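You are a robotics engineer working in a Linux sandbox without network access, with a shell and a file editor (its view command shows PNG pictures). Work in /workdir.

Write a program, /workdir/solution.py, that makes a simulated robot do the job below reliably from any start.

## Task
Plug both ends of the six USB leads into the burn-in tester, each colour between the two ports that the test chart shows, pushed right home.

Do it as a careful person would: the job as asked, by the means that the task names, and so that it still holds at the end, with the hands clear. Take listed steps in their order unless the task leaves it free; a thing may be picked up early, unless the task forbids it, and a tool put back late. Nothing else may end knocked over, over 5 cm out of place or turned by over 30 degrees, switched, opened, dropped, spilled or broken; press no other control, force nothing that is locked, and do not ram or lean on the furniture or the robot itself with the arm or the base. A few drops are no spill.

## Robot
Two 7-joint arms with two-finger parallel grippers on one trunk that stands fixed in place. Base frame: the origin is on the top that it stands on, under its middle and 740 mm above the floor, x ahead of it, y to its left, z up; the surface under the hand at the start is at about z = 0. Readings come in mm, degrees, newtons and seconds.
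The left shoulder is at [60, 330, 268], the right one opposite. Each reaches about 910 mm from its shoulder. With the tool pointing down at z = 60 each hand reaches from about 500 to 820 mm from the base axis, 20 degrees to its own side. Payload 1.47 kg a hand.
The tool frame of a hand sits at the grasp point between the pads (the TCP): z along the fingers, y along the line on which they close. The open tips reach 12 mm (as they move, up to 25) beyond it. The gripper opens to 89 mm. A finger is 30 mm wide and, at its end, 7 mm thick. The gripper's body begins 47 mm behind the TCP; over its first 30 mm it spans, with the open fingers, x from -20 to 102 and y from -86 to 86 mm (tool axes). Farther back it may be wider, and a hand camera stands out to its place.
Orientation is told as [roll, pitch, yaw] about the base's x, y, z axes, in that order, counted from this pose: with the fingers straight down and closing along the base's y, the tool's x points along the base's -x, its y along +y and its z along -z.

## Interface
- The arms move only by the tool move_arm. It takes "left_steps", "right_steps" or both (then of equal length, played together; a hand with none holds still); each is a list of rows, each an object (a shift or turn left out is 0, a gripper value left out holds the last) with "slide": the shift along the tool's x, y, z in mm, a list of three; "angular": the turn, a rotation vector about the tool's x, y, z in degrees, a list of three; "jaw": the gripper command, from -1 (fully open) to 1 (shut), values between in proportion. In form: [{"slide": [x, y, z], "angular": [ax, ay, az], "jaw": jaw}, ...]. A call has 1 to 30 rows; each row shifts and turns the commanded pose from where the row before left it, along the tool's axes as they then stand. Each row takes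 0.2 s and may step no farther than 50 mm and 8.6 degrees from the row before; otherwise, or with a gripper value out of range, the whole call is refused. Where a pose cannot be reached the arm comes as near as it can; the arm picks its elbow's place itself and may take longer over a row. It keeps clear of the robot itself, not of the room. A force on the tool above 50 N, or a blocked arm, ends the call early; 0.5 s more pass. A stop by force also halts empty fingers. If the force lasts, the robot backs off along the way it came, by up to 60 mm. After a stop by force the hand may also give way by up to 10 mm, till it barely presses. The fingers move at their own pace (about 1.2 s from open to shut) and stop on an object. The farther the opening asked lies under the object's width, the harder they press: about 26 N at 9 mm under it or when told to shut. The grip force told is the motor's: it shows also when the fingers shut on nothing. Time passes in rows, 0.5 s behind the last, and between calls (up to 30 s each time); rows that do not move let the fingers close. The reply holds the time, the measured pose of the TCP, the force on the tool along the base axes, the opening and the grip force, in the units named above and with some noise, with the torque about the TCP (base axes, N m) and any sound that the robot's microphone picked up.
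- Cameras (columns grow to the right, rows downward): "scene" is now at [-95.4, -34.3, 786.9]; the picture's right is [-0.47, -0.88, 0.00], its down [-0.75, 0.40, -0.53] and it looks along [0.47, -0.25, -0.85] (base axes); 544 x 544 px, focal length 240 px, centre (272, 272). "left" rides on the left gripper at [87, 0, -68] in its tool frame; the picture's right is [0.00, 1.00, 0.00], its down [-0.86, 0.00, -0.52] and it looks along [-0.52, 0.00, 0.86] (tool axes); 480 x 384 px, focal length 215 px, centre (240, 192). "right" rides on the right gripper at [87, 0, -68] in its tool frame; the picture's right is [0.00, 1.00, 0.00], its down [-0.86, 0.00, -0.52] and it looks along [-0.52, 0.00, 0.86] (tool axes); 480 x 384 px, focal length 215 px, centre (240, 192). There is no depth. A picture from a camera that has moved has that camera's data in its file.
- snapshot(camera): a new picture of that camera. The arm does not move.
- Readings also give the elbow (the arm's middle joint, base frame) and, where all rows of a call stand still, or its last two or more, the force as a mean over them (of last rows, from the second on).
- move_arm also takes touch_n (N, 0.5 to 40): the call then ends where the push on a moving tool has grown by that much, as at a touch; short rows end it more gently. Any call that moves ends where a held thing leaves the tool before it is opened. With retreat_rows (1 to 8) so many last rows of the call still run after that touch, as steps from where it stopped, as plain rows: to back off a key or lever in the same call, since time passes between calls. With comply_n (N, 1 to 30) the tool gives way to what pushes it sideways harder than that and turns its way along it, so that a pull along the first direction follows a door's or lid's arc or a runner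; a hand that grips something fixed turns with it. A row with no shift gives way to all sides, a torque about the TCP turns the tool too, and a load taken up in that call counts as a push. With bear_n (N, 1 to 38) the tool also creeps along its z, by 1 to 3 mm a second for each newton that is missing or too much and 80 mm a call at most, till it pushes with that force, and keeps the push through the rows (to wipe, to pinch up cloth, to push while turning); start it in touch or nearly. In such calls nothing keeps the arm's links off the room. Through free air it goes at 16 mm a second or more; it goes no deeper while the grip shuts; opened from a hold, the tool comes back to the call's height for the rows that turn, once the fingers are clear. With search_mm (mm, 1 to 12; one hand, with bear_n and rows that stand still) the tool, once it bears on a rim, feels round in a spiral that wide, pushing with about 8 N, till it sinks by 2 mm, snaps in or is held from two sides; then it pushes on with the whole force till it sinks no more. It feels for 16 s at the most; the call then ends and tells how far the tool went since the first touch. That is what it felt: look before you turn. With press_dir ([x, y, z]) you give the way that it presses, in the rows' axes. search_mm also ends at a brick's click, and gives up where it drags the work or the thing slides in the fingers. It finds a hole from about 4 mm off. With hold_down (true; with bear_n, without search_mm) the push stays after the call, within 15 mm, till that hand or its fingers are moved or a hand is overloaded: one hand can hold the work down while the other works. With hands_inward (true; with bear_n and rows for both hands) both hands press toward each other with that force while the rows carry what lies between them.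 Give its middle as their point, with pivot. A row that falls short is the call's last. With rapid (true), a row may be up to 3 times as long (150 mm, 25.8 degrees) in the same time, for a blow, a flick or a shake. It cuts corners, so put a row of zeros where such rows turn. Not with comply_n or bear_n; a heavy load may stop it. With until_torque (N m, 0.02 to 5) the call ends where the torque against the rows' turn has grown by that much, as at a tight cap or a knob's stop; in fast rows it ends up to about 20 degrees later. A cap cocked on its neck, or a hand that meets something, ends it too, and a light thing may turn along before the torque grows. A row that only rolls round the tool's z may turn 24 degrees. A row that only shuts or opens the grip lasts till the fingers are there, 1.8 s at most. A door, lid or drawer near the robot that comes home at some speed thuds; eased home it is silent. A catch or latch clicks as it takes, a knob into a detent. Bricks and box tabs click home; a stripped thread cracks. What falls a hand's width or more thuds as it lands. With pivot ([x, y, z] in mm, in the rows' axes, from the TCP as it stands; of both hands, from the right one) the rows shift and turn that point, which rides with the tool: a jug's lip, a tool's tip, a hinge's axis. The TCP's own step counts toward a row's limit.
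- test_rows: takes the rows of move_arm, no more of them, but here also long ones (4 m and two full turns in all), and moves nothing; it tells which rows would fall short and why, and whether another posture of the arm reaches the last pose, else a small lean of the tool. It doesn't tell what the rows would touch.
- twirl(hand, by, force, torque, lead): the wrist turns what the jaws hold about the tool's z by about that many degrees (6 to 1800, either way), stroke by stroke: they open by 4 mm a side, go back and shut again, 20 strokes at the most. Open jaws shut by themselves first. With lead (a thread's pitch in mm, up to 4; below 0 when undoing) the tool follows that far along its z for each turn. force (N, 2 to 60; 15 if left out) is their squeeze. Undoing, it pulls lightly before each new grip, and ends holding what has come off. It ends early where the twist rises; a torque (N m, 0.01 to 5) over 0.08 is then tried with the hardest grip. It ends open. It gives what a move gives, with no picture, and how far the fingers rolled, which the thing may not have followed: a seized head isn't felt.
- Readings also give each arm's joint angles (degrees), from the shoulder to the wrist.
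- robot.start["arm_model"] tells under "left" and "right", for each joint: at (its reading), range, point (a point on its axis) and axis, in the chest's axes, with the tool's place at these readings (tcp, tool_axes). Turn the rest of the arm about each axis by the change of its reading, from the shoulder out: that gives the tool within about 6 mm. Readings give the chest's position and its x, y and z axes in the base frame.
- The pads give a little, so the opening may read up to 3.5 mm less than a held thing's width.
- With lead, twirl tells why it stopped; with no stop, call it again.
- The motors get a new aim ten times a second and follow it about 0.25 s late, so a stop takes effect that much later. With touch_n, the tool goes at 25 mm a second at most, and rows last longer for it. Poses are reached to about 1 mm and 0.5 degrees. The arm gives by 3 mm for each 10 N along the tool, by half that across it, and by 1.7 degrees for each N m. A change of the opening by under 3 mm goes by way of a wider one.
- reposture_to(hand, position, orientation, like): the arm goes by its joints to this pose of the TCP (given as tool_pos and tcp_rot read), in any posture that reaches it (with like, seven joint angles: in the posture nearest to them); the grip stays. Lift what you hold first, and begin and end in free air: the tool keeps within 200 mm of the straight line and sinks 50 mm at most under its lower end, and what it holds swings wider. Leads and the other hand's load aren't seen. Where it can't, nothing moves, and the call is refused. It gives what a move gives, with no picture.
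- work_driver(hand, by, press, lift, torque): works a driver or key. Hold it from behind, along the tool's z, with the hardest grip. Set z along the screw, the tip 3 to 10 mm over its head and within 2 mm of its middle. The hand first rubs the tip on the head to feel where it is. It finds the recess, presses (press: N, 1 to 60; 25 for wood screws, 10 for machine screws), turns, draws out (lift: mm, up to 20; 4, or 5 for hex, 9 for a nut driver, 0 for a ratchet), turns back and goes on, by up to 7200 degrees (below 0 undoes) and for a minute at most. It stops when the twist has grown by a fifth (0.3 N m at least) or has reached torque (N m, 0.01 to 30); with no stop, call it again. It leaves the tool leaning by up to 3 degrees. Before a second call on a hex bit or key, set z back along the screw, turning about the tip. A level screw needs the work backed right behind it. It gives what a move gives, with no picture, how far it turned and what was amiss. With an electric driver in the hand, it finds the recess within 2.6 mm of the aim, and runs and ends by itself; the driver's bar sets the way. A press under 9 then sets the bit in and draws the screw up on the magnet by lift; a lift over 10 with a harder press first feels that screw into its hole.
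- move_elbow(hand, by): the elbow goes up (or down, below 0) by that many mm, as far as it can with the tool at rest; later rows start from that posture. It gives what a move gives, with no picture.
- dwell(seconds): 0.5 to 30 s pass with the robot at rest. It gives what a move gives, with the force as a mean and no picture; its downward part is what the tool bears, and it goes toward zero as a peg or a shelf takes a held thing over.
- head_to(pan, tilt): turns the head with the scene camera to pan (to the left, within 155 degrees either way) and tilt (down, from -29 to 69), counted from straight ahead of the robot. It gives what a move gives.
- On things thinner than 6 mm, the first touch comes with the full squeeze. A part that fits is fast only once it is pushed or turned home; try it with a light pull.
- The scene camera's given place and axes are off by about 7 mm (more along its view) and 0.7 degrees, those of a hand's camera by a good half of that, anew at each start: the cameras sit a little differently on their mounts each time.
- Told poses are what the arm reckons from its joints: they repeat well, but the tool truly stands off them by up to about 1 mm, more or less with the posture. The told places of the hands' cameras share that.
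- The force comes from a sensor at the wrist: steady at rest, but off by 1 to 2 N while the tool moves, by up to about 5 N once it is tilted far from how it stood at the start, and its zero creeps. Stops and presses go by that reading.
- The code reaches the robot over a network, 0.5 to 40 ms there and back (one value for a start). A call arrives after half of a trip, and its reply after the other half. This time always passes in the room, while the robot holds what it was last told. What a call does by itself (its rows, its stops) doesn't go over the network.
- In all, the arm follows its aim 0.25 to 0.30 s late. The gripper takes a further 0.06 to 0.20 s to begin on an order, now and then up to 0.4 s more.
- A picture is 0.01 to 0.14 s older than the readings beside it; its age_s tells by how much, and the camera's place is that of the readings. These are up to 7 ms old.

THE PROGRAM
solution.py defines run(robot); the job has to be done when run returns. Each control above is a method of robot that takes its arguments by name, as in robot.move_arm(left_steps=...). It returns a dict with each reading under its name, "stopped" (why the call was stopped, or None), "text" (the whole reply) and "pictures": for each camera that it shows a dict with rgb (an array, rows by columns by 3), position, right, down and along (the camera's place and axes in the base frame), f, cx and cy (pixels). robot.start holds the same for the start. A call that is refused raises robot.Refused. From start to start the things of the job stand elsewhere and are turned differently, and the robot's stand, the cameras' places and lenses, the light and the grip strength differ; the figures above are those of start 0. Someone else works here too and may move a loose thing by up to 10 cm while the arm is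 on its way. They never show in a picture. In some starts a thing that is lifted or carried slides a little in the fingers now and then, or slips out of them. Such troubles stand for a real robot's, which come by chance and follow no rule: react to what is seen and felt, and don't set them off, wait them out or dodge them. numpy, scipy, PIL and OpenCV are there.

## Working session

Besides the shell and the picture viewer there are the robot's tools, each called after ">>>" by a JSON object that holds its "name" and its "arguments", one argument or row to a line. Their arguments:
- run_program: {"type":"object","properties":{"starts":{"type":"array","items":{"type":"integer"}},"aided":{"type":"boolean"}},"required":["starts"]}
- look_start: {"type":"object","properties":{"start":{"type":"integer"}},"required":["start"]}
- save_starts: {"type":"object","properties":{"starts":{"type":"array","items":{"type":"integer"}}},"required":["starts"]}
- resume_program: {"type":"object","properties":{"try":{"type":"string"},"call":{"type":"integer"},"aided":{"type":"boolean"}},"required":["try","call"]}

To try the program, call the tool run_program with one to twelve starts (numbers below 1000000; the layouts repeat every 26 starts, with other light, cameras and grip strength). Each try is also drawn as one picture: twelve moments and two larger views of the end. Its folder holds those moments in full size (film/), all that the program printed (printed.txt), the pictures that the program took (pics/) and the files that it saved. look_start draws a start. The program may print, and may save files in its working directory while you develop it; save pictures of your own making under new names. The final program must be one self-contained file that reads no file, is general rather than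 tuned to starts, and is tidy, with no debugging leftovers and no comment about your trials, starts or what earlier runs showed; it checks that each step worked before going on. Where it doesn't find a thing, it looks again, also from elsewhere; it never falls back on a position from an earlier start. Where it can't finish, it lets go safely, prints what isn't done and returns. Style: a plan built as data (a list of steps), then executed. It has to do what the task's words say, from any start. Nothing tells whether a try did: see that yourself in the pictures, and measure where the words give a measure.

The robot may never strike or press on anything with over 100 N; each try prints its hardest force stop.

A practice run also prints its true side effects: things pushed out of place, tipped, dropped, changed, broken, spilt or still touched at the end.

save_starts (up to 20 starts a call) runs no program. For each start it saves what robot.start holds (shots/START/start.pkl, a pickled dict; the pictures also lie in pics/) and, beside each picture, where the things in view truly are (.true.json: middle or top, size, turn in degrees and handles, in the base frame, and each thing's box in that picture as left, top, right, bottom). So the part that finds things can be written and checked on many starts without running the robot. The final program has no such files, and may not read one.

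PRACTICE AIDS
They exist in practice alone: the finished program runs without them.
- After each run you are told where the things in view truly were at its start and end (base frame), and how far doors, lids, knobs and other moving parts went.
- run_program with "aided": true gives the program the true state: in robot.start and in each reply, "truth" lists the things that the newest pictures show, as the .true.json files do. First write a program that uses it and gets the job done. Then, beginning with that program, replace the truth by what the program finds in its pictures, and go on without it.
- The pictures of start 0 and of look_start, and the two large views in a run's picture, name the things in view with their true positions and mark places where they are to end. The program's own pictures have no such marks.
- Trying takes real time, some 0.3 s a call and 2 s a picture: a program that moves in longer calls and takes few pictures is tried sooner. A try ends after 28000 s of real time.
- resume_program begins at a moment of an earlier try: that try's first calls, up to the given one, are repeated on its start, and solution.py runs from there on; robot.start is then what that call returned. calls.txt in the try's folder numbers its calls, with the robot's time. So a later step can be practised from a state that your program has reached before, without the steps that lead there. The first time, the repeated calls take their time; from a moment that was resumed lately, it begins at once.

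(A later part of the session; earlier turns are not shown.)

```bash
cd /workdir && ls && wc -l src/*.py && cat build.sh && cat src/p1_base.py src/p2_kin.py
```

```text
an.py
build.sh
crop.py
dev.py
ed.py
exp.py
exp_carry.py
exp_cycle.py
exp_push.py
harness.py
kin.py
layouts.py
lib.py
logs.py
mkstate.py
mock.py
mont.py
pics
runs
shots
show.py
solution.py
src
start0
state.py
surveys.py
t_c.py
t_cal.py
t_crop.py
t_crop2.py
t_dims.py
t_feas.py
t_g.py
t_h.py
t_hang.py
t_leads.py
t_like.py
t_map.py
t_mock.py
t_plug.py
t_room.py
t_tester.py
tmp
trc.py
truth.py
tt.sh
why.py
   203 src/p1_base.py
   238 src/p2_kin.py
   382 src/p3_arm.py
   133 src/p4_tester.py
    63 src/p5_room.py
   187 src/p6a_leads.py
   158 src/p6b_plugs.py
   176 src/p7_survey.py
   136 src/p8a_tester.py
    96 src/p8b_drag.py
   366 src/p8c_plugging.py
   133 src/p9_plan.py
  2271 total
#!/bin/bash
# build.sh [extra files]: concatenates src parts
cd /workdir; cat src/p*.py > lib.py; cat src/p*.py "$@" > solution.py
"""Plugs the six USB leads into the burn-in tester as the test chart shows.

The right arm does the work. Lengths are in mm, in the base frame unless said otherwise.
"""
from copy import copy
from dataclasses import dataclass, field, replace
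from itertools import product

import cv2
import numpy as np
from scipy import ndimage, sparse
from scipy.optimize import least_squares, linear_sum_assignment
from scipy.sparse.csgraph import dijkstra
from scipy.spatial.distance import cdist
from scipy.spatial.transform import Rotation

cv2.setNumThreads(1)

X, Y, Z = np.eye(3)
COLOURS = ("red", "yellow", "green", "blue", "white", "black")


@dataclass(frozen=True)
class Kind:
    """One of a lead's two plugs, and the row of ports that takes it."""
    name: str
    body: tuple    # length, width, thickness of the moulding
    shell: tuple   # the same of the metal end
    row: float     # the row's place across the tester
    labels: str


WIDE = Kind("wide", (23.0, 16.0, 8.4), (12.0, 12.0, 4.5), 24.0, "123456")
SLIM = Kind("slim", (22.0, 12.3, 7.0), (7.0, 8.3, 2.6), -24.0, "ABCDEF")
CABLE_LENGTH = 240.0
CABLE_RADIUS = 2.0
TESTER_SIZE = np.array([240.0, 120.0, 50.0])
PORT_COLUMNS = np.arange(6) * 38.0 - 95.0
CHART_SIZE = (420.0, 305.0)
CHART_LEAN = 30.0
MAT_SIZE = np.array([340.0, 570.0])
FINGER_REACH = 25.7        # of the nearly shut fingers, beyond the TCP
FINGER_HALF_WIDTH = 15.0
CAMERA_PLACE = np.array([86.3, 0.0, -66.4])    # in the tool frame
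CAMERA_AXES = np.array([[0.0, -0.857, -0.515], [1.0, 0.0, 0.0], [0.0, -0.515, 0.857]])


class Trouble(Exception):
    """A step did not work out; the text says why."""


class NoWay(Trouble):
    """The arm has no room for a move, and has not begun it."""


class FellShort(Trouble):
    """The arm came only near to a pose, without touching anything."""


class Caught(Trouble):
    """A lead does not come along."""


class Unplugged(Trouble):
    """A plug is not in the port into which it was pushed."""

    def __init__(self, work):
        super().__init__(f"a {work.colour} plug is not in its port")
        self.work = work


# ---------------------------------------------------------------- geometry

def unit(v):
    v = np.asarray(v, float)
    return v / np.maximum(np.linalg.norm(v, axis=-1, keepdims=True), 1e-9)


def norm(v):
    return np.linalg.norm(v, axis=-1)


def turn(axis, degrees):
    return Rotation.from_rotvec(np.asarray(axis) * np.radians(degrees)).as_matrix()


def rotvec(matrix):
    return Rotation.from_matrix(matrix).as_rotvec()


def heading(v):
    return float(np.degrees(np.arctan2(v[1], v[0])))


def toward(degrees):
    return np.array([np.cos(np.radians(degrees)), np.sin(np.radians(degrees)), 0.0])


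def wrap(degrees):
    return (degrees + 180.0) % 360.0 - 180.0


def box_distance(points, low, high):
    """Signed distance from points to an axis-aligned box."""
    d = np.maximum(np.asarray(low) - points, points - np.asarray(high))
    return norm(np.maximum(d, 0)) + np.minimum(d.max(-1), 0)


class Pose:
    """A frame: its origin p and its axes, the columns of R."""

    def __init__(self, p=(0, 0, 0), R=np.eye(3)):
        self.p, self.R = np.array(p, float), np.array(R, float)

    def __matmul__(self, other):
        return Pose(self.out(other.p), self.R @ other.R)

    def out(self, points):
        return np.asarray(points, float) @ self.R.T + self.p

    def into(self, points):
        return (np.asarray(points, float) - self.p) @ self.R

    def inverse(self):
        return Pose(-self.p @ self.R, self.R.T)

    def shifted(self, by):
        return Pose(self.p + by, self.R)

    def nudged(self, six):
        """Shifted (mm) and turned (degrees) along its own axes."""
        return self @ Pose(six[:3], Rotation.from_rotvec(np.radians(six[3:])).as_matrix())

    def gap(self, other):
        """Distance (mm) and angle (degrees) to another pose."""
        return float(norm(other.p - self.p)), float(np.degrees(norm(rotvec(self.R.T @ other.R))))

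    def part_way(self, other, part):
        return Pose(self.p + part * (other.p - self.p), self.R @ Rotation.from_rotvec(part * rotvec(self.R.T @ other.R)).as_matrix())

    def steps_to(self, other, mm, degrees):
        """Evenly spaced poses on the straight way to another pose, ending with it."""
        far, angle = self.gap(other)
        count = max(1, int(np.ceil(max(far / mm, angle / degrees))))
        return [self.part_way(other, k / count) for k in range(1, count)] + [other]


def subdivide(start, waypoints, mm, degrees):
    poses = [start]
    for pose in waypoints:
        poses += poses[-1].steps_to(pose, mm, degrees)
    return poses[1:]


def hand_axes(facing, lean=0.0):
    """Tool axes with the camera's side, and the tips by `lean` degrees, toward the heading `facing`."""
    return turn(Z, facing) @ turn(Y, -lean) @ np.diag([1.0, -1.0, -1.0])


def sight(target, distance, facing, slant, aside=0.0):
    """A tool pose whose camera sees a target clear of the fingers, slanting from the vertical toward `facing`."""
    axes = hand_axes(facing, slant + 15)
    return Pose(target - distance * hand_axes(facing, slant)[:, 2] + axes @ (aside * Y - CAMERA_PLACE), axes)


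class View:
    """A picture with the pose of its camera (x right, y down, z along the sight)."""

    def __init__(self, picture, shift=np.zeros(3), mount=np.zeros(6)):
        self.rgb = np.asarray(picture["rgb"], np.float32)
        self.f, self.centre = picture["f"], np.array([picture["cx"], picture["cy"]]) - 0.5
        axes = np.column_stack([picture["right"], picture["down"], picture["along"]])
        self.told = Pose(picture["position"] + shift, Rotation.from_matrix(axes).as_matrix())
        self.pose = self.told.nudged(mount)
        self.free = np.ones(self.rgb.shape[:2], np.float32)    # 0 where the hand hides the scene

    def project(self, points):
        local = self.pose.into(points)
        return self.centre + self.f * local[..., :2] / np.maximum(local[..., 2:], 1.0)

    def ray(self, pixels):
        flat = (np.asarray(pixels, float) - self.centre) / self.f
        return unit(np.concatenate([flat, np.ones_like(flat[..., :1])], -1) @ self.pose.R.T)

    def at_height(self, pixels, z):
        ray = self.ray(pixels)
        return self.pose.p + ray * (z - self.pose.p[2]) / np.minimum(ray[..., 2:], -1e-3)

    def sample(self, points, image=None):
        """The picture's (or a like-sized image's) values at a 2-D array of points."""
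        pixels = np.clip(self.project(points), -99, 9999).astype(np.float32)
        return cv2.remap(self.rgb if image is None else image, pixels, None, cv2.INTER_LINEAR)

    def shows(self, points):
        return self.sample(points, self.free) > 0.99


def grid(xs, ys, z=0.0):
    """Points laid out as an image: columns along xs, rows along ys."""
    x, y = np.meshgrid(xs, ys)
    return np.dstack([x, y, np.full_like(x, z, dtype=float)])


# ---------------------------------------------------------------- the arm's shape and the room

# Balls that cover the arm: link, the joint they are measured from, offset with all joints at zero, radius.
ARM_BALLS = (
    (1, 1, (0, -10, 0), 52), (1, 1, (0, 35, 0), 52), (2, 1, (0, 85, 0), 52), (2, 1, (0, 85, 70), 48),
    (2, 1, (0, 55, 140), 52), (2, 1, (0, 0, 180), 52), (3, 1, (15, 0, 240), 50), (3, 3, (0, 15, 0), 50),
    (3, 3, (0, -35, 0), 50), (4, 3, (0, -88, 0), 48), (4, 3, (-35, -88, 60), 45), (4, 3, (-70, -70, 120), 52),
    (4, 3, (-77, -10, 140), 52), (5, 3, (-77, 0, 200), 46), (5, 5, (0, -35, -75), 50), (5, 5, (0, -55, 0), 42),
    (6, 5, (0, 0, 0), 44), (6, 5, (-76, 0, -20), 44), (6, 5, (-76, 0, 40), 42), (6, 5, (-76, 0, 90), 42))
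SHOULDER_BALLS, WRIST_BALLS = slice(0, 7), slice(14, None)
FINGER_BALLS, FINGER_BALL_RADIUS = 12, 8


def hand_balls(opening):
    """Rows of centre (tool frame), radius and wanted margin of balls that cover the hand; the fingers come last."""
    half = opening / 2
    balls = [(0, 0, -112, 40, 4), (60, 0, -100, 12, 4)]
    for s in (-1, 1):
        balls += [(0, s * 20, -68, 23, 4), (0, s * (38 + 0.7 * half), -57, 19, 4), (0, s * (36 + 0.7 * half), -82, 20, 4),
                  (87, s * 8, -62, 17, 5), (87, s * 8, -76, 17, 5), (6, s * (half + 13), -32, 13, 2), (-6, s * (half + 13), -32, 13, 2)]
    for s in (-1, 1):
        for t in (-1, 1):
            balls += [(t * 12, s * (half + 3.5), 22.5, 4, 1), (t * 9, s * (half + 7), 4, 8, 1), (t * 9, s * (half + 7), -13, 8, 1)]
    return np.array(balls, float)


# Space left to the workplace on the left, from the mat's middle: near and far x, least y, height.
NEIGHBOURS = ((-48, 162, 311, 30), (-36, 160, 318, 58), (40, 160, 318, 88), (-140, 400, 328, 30), (-140, 400, 400, 85))


@dataclass
class Room:
    """What the arm has to keep clear of, as far as it has been seen."""
    mat: np.ndarray          # middle of the work mat
    floor: float = 0.0       # nothing goes lower
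    chart: Pose = None       # x along its foot, y up its face
    tester: Pose = None      # middle of its top, x along the rows, y toward the numbers
    plugged: list = field(default_factory=list)    # places of the filled ports on the tester
    other_arm: tuple = None  # centres and radii of its balls, while it is near
    shy: bool = False        # in passing, the hand also keeps clear of the leads

    @property
    def wall_y(self):
        return self.mat[1] - 347

    def distance(self, points):
        """From points to the nearest thing that stands on the bench or beside it."""
        x, y, _ = np.moveaxis(points, -1, 0)
        found = [y - self.wall_y, min(self.mat[1] + 500, 270) - y]
        found += [box_distance(points - self.mat, (near, right, -50), (far, 900, top)) for near, far, right, top in NEIGHBOURS]
        if self.chart is not None:
            local = self.chart.into(points)
            found.append(box_distance(local, (-CHART_SIZE[0] / 2, -99, -130), (CHART_SIZE[0] / 2, CHART_SIZE[1] + 5, 0)))
            found.append(box_distance(local, (-900, -99, -130), (self.chart.p[1] - self.mat[1] - 357, CHART_SIZE[1] + 5, 15)))
            found.append(self.chart.p[0] + 215 - x)
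        if self.tester is not None:
            local = self.tester.into(points)
            found.append(box_distance(local, TESTER_SIZE * (-0.5, -0.5, -2), TESTER_SIZE * (0.5, 0.5, 0)))
            found += [box_distance(local, (u - 8, v - 4, -9), (u + 8, v + 4, 27)) for u, v in self.plugged]
            if self.shy and self.plugged:
                columns = [u for u, _ in self.plugged]
                found.append(box_distance(local, (min(columns) - 25, -50, -9), (max(columns) + 25, 50, 135)))
        return np.minimum.reduce(found)

    def takes_hand(self, pose, opening):
        """Whether the hand by itself has room at a pose."""
        balls = hand_balls(opening)
        return (self.distance(pose.out(balls[:, :3])) >= balls[:, 3] + balls[:, 4]).all()


class Kinematics:
    """An arm's model. Postures are rows of seven angles in radians."""

    def __init__(self, start, side):
        model, chest = start["arm_model"][side], np.array(start["chest position"])
        self.limits = np.radians(model["range"]).T
        self._set(np.array(model["point"]) + chest, unit(model["axis"]), np.array(model["tcp"]) + chest,
                  Rotation.from_matrix(np.array(model["tool_axes"]).T).as_matrix())
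        p, R, points, axes, _ = self.forward(-np.radians([model["at"]]))
        self._set(points[0], axes[0], p[0], R[0])
        self.base, self.mirror = self.points[0] * (1, 1, 0), np.array([1, 1 if side == "right" else -1, 1])
        self.random = np.random.default_rng(0)

    def _set(self, points, axes, tcp, tool_axes):
        self.points, self.axes, self.tcp, self.tool_axes = points, axes, tcp, tool_axes
        self.skews = [np.cross(np.eye(3), a) for a in axes]

    def forward(self, q):
        """The tool's place and axes, the joints' points and axes, and each link's motion."""
        R, t = np.tile(np.eye(3), (len(q), 1, 1)), np.zeros((len(q), 3))
        sin, versin = np.sin(q)[..., None, None], 1 - np.cos(q)[..., None, None]
        points, axes, links = [], [], []
        for i, K in enumerate(self.skews):
            points.append(R @ self.points[i] + t)
            axes.append(R @ self.axes[i])
            R = R @ (np.eye(3) + sin[:, i] * K + versin[:, i] * (K @ K))
            t = points[-1] - R @ self.points[i]
            links.append((R, t))
        return R @ self.tcp + t, R @ self.tool_axes, np.stack(points, 1), np.stack(axes, 1), links

    def pose(self, q):
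        p, R = self.forward(q[None])[:2]
        return Pose(p[0], R[0])

    def solve(self, q, pose, rounds):
        """Moves postures to a pose by the least joint motion, as the arm does; also gives how far each stays off."""
        for k in range(rounds + 1):
            p, R, points, axes, _ = self.forward(q)
            error = np.hstack([(pose.p - p) / 300, rotvec(pose.R @ R.transpose(0, 2, 1))])
            if k == rounds:
                return q, norm(error) * 300
            Jt = np.concatenate([np.cross(axes, p[:, None] - points) / 300, axes], 2)
            step = (Jt @ np.linalg.solve(Jt.transpose(0, 2, 1) @ Jt + 2e-4 * np.eye(6), error[..., None]))[..., 0]
            q = np.clip(q + step / np.maximum(1, norm(step) / 0.7)[:, None], *self.limits)

    def solve_from(self, shapes, pose):
        """Like `solve`, from rough postures whose first and last joints are yet to be turned toward the pose."""
        q = shapes.copy()
        start, goal = (self.forward(q)[0] - self.base).T, (pose.p - self.base).T
        q[:, 0] = (np.arctan2(goal[1], goal[0]) - np.arctan2(start[1], start[0])) * self.mirror[1]
        _, R, _, axes, _ = self.forward(q)
        q[:, 6] = (rotvec(pose.R @ R.transpose(0, 2, 1)) * axes[:, 6]).sum(1)
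        return self.solve(q, pose, 14)

    def postures(self, pose, near, count):
        """Different postures that reach a pose, elbow up."""
        seeds = self.random.uniform(np.radians([-100, -60, -100, 60, -170, -70, -170]),
                                    np.radians([100, 60, 100, 170, 170, 120, 170]), (count, 7))
        seeds[0] = near
        seeds[1:8] = near + self.random.normal(0, 0.4, (7, 7))
        q, miss = self.solve(np.clip(seeds, *self.limits), pose, 22)
        q = q[(miss < 0.5) & (np.abs(q[:, :3]) < np.radians([115, 85, 115])).all(1) & (self.slack(q) > 4)]
        return q[np.unique(np.round(q / 0.12), axis=0, return_index=True)[1]]

    def reaches(self, poses, room, opening, count=16):
        """For each of many poses, a quick estimate of the most room that a posture has there."""
        best = np.full(len(poses), -99.0)
        index = np.repeat([i for i, pose in enumerate(poses) if room.takes_hand(pose, opening)], count).astype(int)
        if len(index):
            targets = Pose([poses[i].p for i in index], [poses[i].R for i in index])
            q = np.radians([(0, 10, bend, 140, roll, 30 if abs(roll) < 90 else -30, 0) for bend in (-45, -10, 10, 45) for roll in (-140, -30, 30, 140)])
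            q, miss = self.solve_from(np.tile(q, (len(index) // count, 1)), targets)
            np.maximum.at(best, index, np.where(miss < 0.5, np.minimum(self.clearance(q, room, opening), self.slack(q) - 6), -99))
        return best

    def balls(self, q, opening):
        """The centres, for each posture, and the radii of the balls that cover arm and hand."""
        p, R, _, _, links = self.forward(q)
        hand = hand_balls(opening)
        arm = [links[link - 1][0] @ (self.points[joint] + self.mirror * offset) + links[link - 1][1] for link, joint, offset, _ in ARM_BALLS]
        centres = np.concatenate([np.stack(arm, 1), hand[:, :3] @ R.transpose(0, 2, 1) + p[:, None]], 1)
        return centres, np.r_[[ball[3] for ball in ARM_BALLS], hand[:, 3]]

    def clearance(self, q, room, opening):
        """How much room each posture has left beyond the wanted margins (below 0: too little)."""
        centres, radii = self.balls(q, opening)
        padded = radii + np.r_[[0] * 4, [14] * (len(ARM_BALLS) - 7), [6] * 3, hand_balls(opening)[:, 4]]
        outer, outer_radii = centres[:, WRIST_BALLS], radii[WRIST_BALLS]
        column = np.dstack([outer[..., :2] - self.base[:2], np.maximum(outer[..., 2] - self.points[0][2], 0)])
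        among = norm(outer[:, :, None] - centres[:, None, SHOULDER_BALLS]) - radii[SHOULDER_BALLS]
        above = centres[..., 2] - room.floor - padded
        found = [room.distance(centres) - padded,
                 above - 25 if room.shy else above[:, :-FINGER_BALLS],
                 norm(column) - outer_radii - 64,
                 among.min(2) - outer_radii - 32,
                 box_distance(centres, (-110, -25, 0), (-25, 25, 900)) - padded - 10,
                 box_distance(centres, (-60, -45, 0), (45, 45, 130)) - padded - 5]
        if room.other_arm is not None:
            between = cdist(centres.reshape(-1, 3), room.other_arm[0]).reshape(*centres.shape[:2], -1) - room.other_arm[1] - padded[:, None]
            between[:, :4] -= 14
            between[:, -FINGER_BALLS:] += 20 * (room.other_arm[1] <= FINGER_BALL_RADIUS)
            found.append(between.min(2) - (8 if room.shy else 0))
        return np.minimum.reduce([d.min(1) for d in found])

    def swivel(self, q):
        """How far the elbow stands out to the side."""
        points = self.forward(q)[2] - self.base
        return np.abs((points[:, 3] * unit(np.cross(points[:, 5], Z))).sum(1))

    def slack(self, q):
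        """Degrees to the nearest joint limit."""
        return np.degrees(np.minimum(q - self.limits[0], self.limits[1] - q).min(-1))

    def follow(self, q, start, legs, opening):
        """Plays a way from each of some postures. Gives the last postures and a grade: below 0 it fails.

        A leg of the way is a list of poses and the room as it will be by then.
        """
        q, grade = q.copy(), np.full(len(q), 30.0)
        for waypoints, room in legs:
            alive = np.flatnonzero(grade >= 0)
            if not len(alive):
                break
            trail, marks = [q[alive]], [grade[alive]]
            for start in subdivide(start, waypoints, 30, 8):
                reached, miss = self.solve(trail[-1], start, 2)
                marks += [30 - 15 * miss, 38 - np.degrees(np.abs(reached - trail[-1]).max(1)), self.slack(reached) - 4]
                trail.append(reached)
            clear = self.clearance(np.concatenate(trail[1:]), room, opening).reshape(-1, len(alive)).min(0)
            q[alive], grade[alive] = trail[-1], np.minimum.reduce([*marks, np.minimum(3 * clear, 8 + clear)])
        return q, grade

    def route(self, start, goal, room, opening, detour=False):
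        """Postures that lead from one posture to another through free air, the tool staying high; or None."""
        ends = np.array([start, goal])
        places, axes = self.forward(ends)[:2]
        margins, lowest, flattest = self.clearance(ends, room, opening) - 1, places[:, 2].min() - 40, max(-0.2, axes[:, 2, 2].max() + 0.05)

        def free(a, b):
            line = np.linspace(a, b, 2 + int(np.abs(b - a).max() / 0.06))
            p, R = self.forward(line)[:2]
            wanted = np.minimum(25, (margins + 40 * cdist(line, ends, "chebyshev")).min(1))
            return (not (detour and a is start and b is goal) and lowest < p[:, 2].min() and p[:, 2].max() < 545
                    and R[:, 2, 2].max() < flattest and (self.clearance(line, room, opening) >= wanted).all())

        if free(start, goal):
            return [goal]
        trees = [[[start]], [[goal]]]
        for k in range(500):
            grown, other = trees[k % 2], trees[1 - k % 2]
            aim = start + self.random.random() * (goal - start) + self.random.normal(0, 0.25 + k / 400, 7)
            aim = np.clip(aim, self.limits[0] + 0.1, self.limits[1] - 0.1)
            branch = min(grown, key=lambda path: norm(path[-1] - aim))
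            aim = branch[-1] + (aim - branch[-1]) * min(1, self.random.uniform(0.3, 2) / norm(aim - branch[-1]))
            if not free(branch[-1], aim):
                continue
            grown.append(branch + [aim])
            facing = min(other, key=lambda path: norm(path[-1] - aim))
            if free(aim, facing[-1]):
                path = grown[-1] + facing[::-1]
                path, short = path[::-1] if k % 2 else path, []
                while len(path) > 1:
                    path = path[next(i for i in range(len(path) - 1, 0, -1) if i == 1 or free(path[0], path[i])):]
                    short.append(path[0])
                return short
        return None
```

```bash
cd /workdir && cat src/p3_arm.py
```

```text
# ---------------------------------------------------------------- moving the arm

TOOL_AT_ZERO = np.diag([-1.0, 1.0, -1.0])
OPEN = 22.0            # the fingers' opening on the way to a plug
FREE_HEIGHT = 280.0    # of the TCP, clear of all that is on the bench


def read_pose(reply, side):
    return Pose(reply[side + "_tool_pos"], Rotation.from_euler("xyz", reply[side + "_tcp_rot"], degrees=True).as_matrix() @ TOOL_AT_ZERO)


def pose_arguments(pose):
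    return {"position": pose.p.tolist(), "orientation": Rotation.from_matrix(pose.R @ TOOL_AT_ZERO).as_euler("xyz", degrees=True).tolist()}


def rows_along(start, poses):
    return [{"slide": a.into(b.p).tolist(), "angular": np.degrees(rotvec(a.R.T @ b.R)).tolist()}
            for a, b in zip([start] + poses, poses)]


def raised(pose, height):
    return pose.shifted(max(0.0, height - pose.p[2]) * Z)


def jaw_row(opening):
    return {"jaw": float(np.clip(1 - opening / 44.5, -1, 1))}


@dataclass
class Approach:
    """One way for the right arm to go about a piece of work."""
    pose: Pose       # where it begins, in free air
    legs: list       # the way on from there
    detail: object   # what the work needs to know of this choice
    height: float = FREE_HEIGHT    # at which the hand travels there


class Arm:
    """The right arm with its gripper and camera."""

    def __init__(self, robot, room):
        self.robot, self.room, self.reply = robot, room, robot.start
        self.model = Kinematics(robot.start, "right")
        self.aim = self.pose    # the commanded pose
        self.entry = self.pose  # where the last approach began
        self.camera_shift = self.pose.out(CAMERA_PLACE) - robot.start["pictures"]["right"]["position"]
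        self.mount = np.zeros(6)    # how the camera sits off its told pose
        self.asked_opening, self.heard = None, []

    @property
    def pose(self):
        return read_pose(self.reply, "right")

    @property
    def posture(self):
        return np.radians(self.reply["right_joint angles"])

    @property
    def opening(self):
        return self.reply["right_width"]

    @property
    def force(self):
        return np.array(self.reply.get("right_mean force", self.reply["right_wrist_force"]))

    def note(self, reply):
        self.reply = reply
        if reply.get("heard"):
            self.heard.append(str(reply["heard"]))
        return reply["stopped"]

    def move(self, *waypoints, mm=35.0, degrees=8.0, touch=None, settle=0):
        """Goes straight through the waypoints at so many mm and degrees a row. Tells whether a touch ended it."""
        poses = subdivide(self.aim, waypoints, mm, degrees) + [waypoints[-1]] * settle
        options = {} if touch is None else {"touch_n": touch}
        for i in range(0, len(poses), 30):
            part = poses[i:i + 30]
            stopped = self.note(self.robot.move_arm(right_steps=rows_along(self.aim, part), **options))
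            if stopped and "as much as was asked" in stopped:
                here = self.pose
                self.aim = min([self.aim] + subdivide(self.aim, part, 0.25, 0.25), key=lambda pose: np.hypot(*pose.gap(here)))
                return True
            self.aim = part[-1]
            far, angle = self.aim.gap(self.pose)
            if stopped or far > 6 + 0.4 * norm(self.force) or angle > 5:
                self.aim = self.pose
                raise Trouble(f"the arm was stopped ({stopped})") if stopped else FellShort("the arm fell short of its way")
        return False

    def shift(self, by, **options):
        return self.move(self.aim.shifted(by), **options)

    def press(self, direction, newtons, rows=6, **options):
        """Bears in a direction with a force; the commanded pose is then unknown until `relax`."""
        return self.note(self.robot.move_arm(right_steps=[{}] * rows, bear_n=newtons,
                                              press_dir=(direction @ self.pose.R).tolist(), **options))

    def relax(self, unloaded):
        """Gives way till the force is about what it was in free air."""
        for _ in range(5):
            push = self.force - unloaded
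            if norm(push) < 3.5:
                break
            self.note(self.robot.move_arm(right_steps=[{"slide": (push * (0.12, 0.12, 0.27) @ self.pose.R).tolist()}, {}]))
        self.aim = self.pose

    def grip(self, opening):
        if opening != self.asked_opening:
            self.note(self.robot.move_arm(right_steps=[jaw_row(opening)]))
        self.asked_opening = opening
        return self.opening

    def rest(self, seconds=0.5):
        self.note(self.robot.dwell(seconds=seconds))

    def grade(self, *legs):
        return self.model.follow(self.posture[None], self.aim, legs, self.opening)[1][0]

    def ways_out(self, pose, height):
        """Ways from a pose up into the open, well away from the robot and the wall."""
        base, high = self.model.base, raised(pose, height)
        out = np.maximum(pose.p, (150, self.room.wall_y + 200, 0)) * (1, 1, 0) - base
        for reach in ((310, 480), (380, 400)):
            end = Pose(base + unit(out) * np.clip(norm(out), *reach) + high.p[2] * Z, pose.R)
            yield from ([high, end], [pose.part_way(high, 0.5), end], [end])

    def rise(self, height):
        """Goes up into the open, as near to a height as its posture allows."""
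        for part in (1, 0.75, 0.5, 0):
            ways = list(self.ways_out(self.aim, self.aim.p[2] + part * (height - self.aim.p[2])))
            grades = np.minimum([self.grade((way, self.room)) for way in ways], 10)
            if grades.max() >= min(0, self.grade(([self.aim], self.room)) - 1):
                return self.move(*ways[np.argmax(grades)], mm=48)

    def keep_clear(self, balls):
        """Steps aside from where the other arm is going to be."""
        swept, best = replace(self.room, other_arm=balls, shy=True), (-np.inf, self.aim)
        for shift in sorted(product((0, 60, 120), (0, -60, 60, -120), (0, 60, -60)), key=norm):
            q, grade = self.model.follow(self.posture[None], self.aim, [([self.aim.shifted(shift)], self.room)], self.opening)
            margin = min(grade[0], self.model.clearance(q, swept, self.opening)[0])
            best = max(best, (margin, self.aim.shifted(shift)), key=lambda pair: pair[0])
            if margin > 3:
                break
        self.move(best[1])

    def turn_joints(self, q):
        """Goes by the joints to a posture not far off. Tells whether the robot took the order."""
        pose = self.model.pose(q)
        try:
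            stopped = self.note(self.robot.reposture_to(hand="right", **pose_arguments(pose), like=np.degrees(q).tolist()))
        except self.robot.Refused as e:
            NOTE('refused', str(e)[:60], np.degrees(self.posture).round(), np.degrees(q).round(), self.pose.p.round(), pose.p.round())
            return False
        self.aim = self.pose if stopped else pose
        if stopped:
            raise Trouble(f"the arm was stopped ({stopped})")
        return True

    def take_posture(self, goal):
        """Goes to a posture by the joints, round the things of the room."""
        route, stuck = [], False
        for _ in range(30):
            route = route or self.model.route(self.posture, goal, replace(self.room, shy=True), self.opening, stuck)
            if route is None:
                break
            count = 1 + int(np.abs(route[0] - self.posture)[:6].max() / 0.8)
            for part in dict.fromkeys(min(1, strides / count) for strides in (1, 1.5, 0.6, 2)):
                q = self.posture + part * (route[0] - self.posture)
                stuck = not self.turn_joints(q)
                if not stuck:
                    break
            if not stuck and part == 1 and len(route) == 1:
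                return
            route = [] if stuck or np.abs(q - self.posture).max() > 0.3 else route[int(part):]
        raise NoWay("no free way for the arm")

    def plan_entry(self, pose, legs, height):
        """The grade, the posture in the open and the way from there that suit a pose and the legs after it best."""
        model, shy, best = self.model, replace(self.room, shy=True), (-np.inf, -1.0, None, None)
        if not all(room.takes_hand(p, self.opening) for poses, room in [([pose], shy), *legs] for p in poses):
            return best[1:]
        q = model.postures(pose, self.posture, 400)
        grade = model.follow(q, pose, [([pose], shy), *legs], self.opening)[1]
        q, grade = q[grade >= 0], grade[grade >= 0]
        for way in self.ways_out(pose, height) if len(q) else ():
            outside, onward = model.follow(q, pose, [(way, shy)], self.opening)
            whole = np.minimum.reduce([grade, onward, model.clearance(outside, shy, self.opening)])
            merit = np.minimum(whole, 16) - 100 * (whole < 0) - 0.8 * norm(outside - self.posture) - model.swivel(q) / 40
            i = np.argmax(merit)
            if merit[i] > best[0]:
                best = merit[i], whole[i], outside[i], way[::-1] + [pose]
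            if best[1] >= min(10, grade.max() - 1):
                break
        return best[1:]

    def go(self, pose, *legs, height=FREE_HEIGHT, least=0):
        """Goes to a pose in free air, in a posture from which it can go on along the legs with at least some grade."""
        shy, plan = replace(self.room, shy=True), None
        ways = [[pose], [raised(self.aim, height), raised(pose, height), pose]]
        if not shy.takes_hand(pose, self.opening):
            raise NoWay("no room for the hand")
        for attempt in range(4):
            grades = [self.grade((way, shy), *legs) for way in ways]
            way = ways[np.argmax(np.minimum(grades, 10))]
            if max(grades) < 10:
                plan = plan or self.plan_entry(pose, legs, height)
            if max(grades) >= (10 if plan is None else max(least, plan[0] - 4) if attempt == 0 else 0):
                return self.move(*way, mm=48, settle=2)
            if plan[0] < least:
                break
            self.rise(height)
            self.take_posture(plan[1])
            ways = [[pose], plan[2]]
        raise NoWay("the arm cannot get there")

    def enter(self, approaches):
        """Goes to the beginning of the first approach that it has room for, and gives that one's detail."""
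        for way in approaches:
            try:
                self.go(way.pose, *way.legs, height=way.height, least=2)
                self.entry = way.pose
                return way.detail
            except NoWay:
                continue
        raise NoWay("the arm has no room for it")

    def back_out(self):
        """Opens the fingers and draws them off whatever they are at."""
        self.grip(max(self.opening, OPEN + 3))
        self.aim = self.pose
        self.move(self.entry if self.aim.gap(self.entry)[0] < 90 else (self.aim @ Pose(-30 * Z)).shifted(30 * Z), mm=15)

    def could_enter(self, approaches, room, opening=OPEN):
        trial = copy(self)
        trial.room, trial.reply = room, dict(self.reply, right_width=opening)
        return any(trial.plan_entry(way.pose, way.legs, way.height)[0] >= 6 for way in approaches)

    def look(self):
        view = View(self.robot.snapshot(camera="right")["pictures"]["right"], self.camera_shift, self.mount)
        half = self.opening / 2
        for s in (-1, 1):
            for near, far, low, high, x in ((-1.5, 9, 5, 28, 17), (-1.5, 16, -25, 12, 17), (-1.5, 22, -45, -17, 21), (10, 75, -55, -26, 18)):
                corners = [(a, s * (half + b), c) for a in (-x, x) for b in (near, far) for c in (low, high)]
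                cv2.fillConvexPoly(view.free, cv2.convexHull(view.project(self.pose.out(corners)).astype(np.int32)), 0)
        view.free[335:] = 0
        return view


class LeftHand:
    """The left hand, which holds a lead by the front of its slim plug. Its poses are told as those of that plug."""

    GRIP = Pose((FINGER_HALF_WIDTH - 4.5, 9 - FINGER_REACH, 0), np.column_stack([X, -Z, Y]))    # in the plug's frame
    HEIGHT = 440.0
    PARKED = 15.0    # the arm's heading when it is out of the way

    def __init__(self, arm):
        self.arm, self.robot, self.model = arm, arm.robot, Kinematics(arm.robot.start, "left")
        self.aim = self.pose

    @property
    def pose(self):
        return read_pose(self.arm.reply, "left") @ self.GRIP.inverse()

    @property
    def opening(self):
        return self.arm.reply["left_width"]

    @property
    def force(self):
        return np.array(self.arm.reply["left_wrist_force"])

    @property
    def holds(self):
        return abs(self.opening - SLIM.body[2]) < 2

    def station(self, place, height=HEIGHT, dip=0.0, reach=(560, 850)):
        """The pose over a place, or as near as suits the arm, with the arm pointing straight at it."""
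        out = (place - self.model.base) * (1, 1, 0)
        return Pose(self.model.base + unit(out) * np.clip(norm(out), *reach) + height * Z, turn(Z, heading(out) - 90) @ turn(Y, dip))

    def drawn_in(self, bearing):
        return self.station(self.model.base + toward(bearing), 510, reach=(440, 440))

    def bearing(self, pose):
        return heading(pose.p - self.model.base)

    def posture(self, pose):
        tool = pose @ self.GRIP
        return self.model.solve_from(np.radians([[0, 10, 0, 125, 0, -50 - 100 * tool.R[2, 2], 0]]), tool)[0][0]

    def shape(self, first, *onward):
        """Balls that cover the arm on its way through some poses."""
        postures = [self.posture(first)[None]]
        for pose in subdivide(first, onward, 60, 20):
            postures.append(self.model.solve(postures[-1], pose @ self.GRIP, 4)[0])
        centres, radii = self.model.balls(np.concatenate(postures), 12.0)
        radii[:len(ARM_BALLS)] += 10
        kept = np.unique(np.round(centres / radii[:, None] * 2).reshape(-1, 3), axis=0, return_index=True)[1]
        return centres.reshape(-1, 3)[kept], np.tile(radii, len(postures))[kept]

    def _note(self, reply, aim):
        stopped, self.aim = self.arm.note(reply), aim
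        if stopped or aim.gap(self.pose)[0] > 10 + norm(self.force):
            self.aim = self.pose
            raise Trouble(f"the left arm fell short of its way ({stopped or 'out of reach'})")

    def rows(self, poses):
        return rows_along(self.aim @ self.GRIP, [pose @ self.GRIP for pose in poses])

    def move(self, *waypoints, mm=35.0):
        poses = subdivide(self.aim, waypoints, mm, 7) + [waypoints[-1]]
        for i in range(0, len(poses), 30):
            self._note(self.robot.move_arm(left_steps=self.rows(poses[i:i + 30])), poses[i:i + 30][-1])

    def move_with_right(self, pose, waypoints, mm=18.0):
        """Goes to a pose while the right hand goes through its waypoints."""
        arm = self.arm
        right = subdivide(arm.aim, waypoints, mm, 7)
        left = [self.aim.part_way(pose, (k + 1) / len(right)) for k in range(len(right))]
        for i in range(0, len(right), 30):
            reply = self.robot.move_arm(left_steps=self.rows(left[i:i + 30]), right_steps=rows_along(arm.aim, right[i:i + 30]))
            arm.aim = read_pose(reply, "right") if reply["stopped"] else right[i:i + 30][-1]
            self._note(reply, left[i:i + 30][-1])

    def grip(self, opening):
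        self._note(self.robot.move_arm(left_steps=[jaw_row(opening)]), self.aim)
        return self.opening

    def swing(self, pose):
        """Goes to a pose by the joints, which also sets the elbow upright."""
        self._note(self.robot.reposture_to(hand="left", **pose_arguments(pose @ self.GRIP), like=np.degrees(self.posture(pose)).tolist()), pose)

    def arc(self, *postures):
        """The poses that the hand passes when the joints turn evenly from each posture to the next."""
        line = np.concatenate([np.linspace(a, b, 5)[1:] for a, b in zip(postures, postures[1:])])
        return [self.model.pose(q) @ self.GRIP.inverse() for q in line]

    def get_ready(self):
        self.grip(24)
        self.move(Pose((420, 120, 440), self.aim.R), mm=44)
        self.move(*self.arc(np.radians(self.arm.reply["left_joint angles"]), self.posture(self.drawn_in(self.PARKED))), mm=44)
        self.swing(self.drawn_in(self.PARKED))

    def way_in(self, pose):
        """The poses by which it comes to a station, and leaves it."""
        return [self.drawn_in(self.bearing(pose) + 25), self.drawn_in(self.bearing(pose)), pose @ Pose((9, -40, 0)), pose]

    def way_down(self, pose):
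        """The poses by which it comes down to the bench, and leaves it."""
        drawn_in = self.drawn_in(self.bearing(pose))
        upright = Pose(drawn_in.p - 130 * Z, pose.R)
        first, last = self.posture(drawn_in), self.posture(upright)
        return [drawn_in, *self.arc(first, np.r_[last[:6], first[6]], last), raised(pose, 255), raised(pose, 85), pose]

    def come(self, pose):
        _, drawn_in, before, _ = self.way_in(pose)
        self.arm.room.other_arm = self.shape(pose)
        self.swing(drawn_in)
        self.move(before, mm=44)
        self.move(pose @ Pose(8 * X), pose @ Pose(8 * X), pose, mm=15)

    def come_down(self, pose):
        drawn_in, *way, _ = self.way_down(pose)
        self.grip(0)
        self.swing(drawn_in)
        self.move(*way, mm=40)
        self.move(pose, mm=10)

    def park(self):
        """Lets go and gets out of the way."""
        parked = self.drawn_in(self.PARKED)
        if self.aim.R[2, 1] < -0.3:
            self.move(*self.way_down(self.aim)[::-1], mm=40)
        self.grip(24)
        if self.aim.gap(self.drawn_in(self.bearing(self.aim)))[0] > 20:
            _, drawn_in, before, _ = self.way_in(self.aim)
            self.move(self.aim @ Pose(6 * X), before, before, drawn_in, mm=44)
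        if self.aim.gap(parked)[0] > 20:
            self.swing(parked)
        self.arm.room.other_arm = None
```

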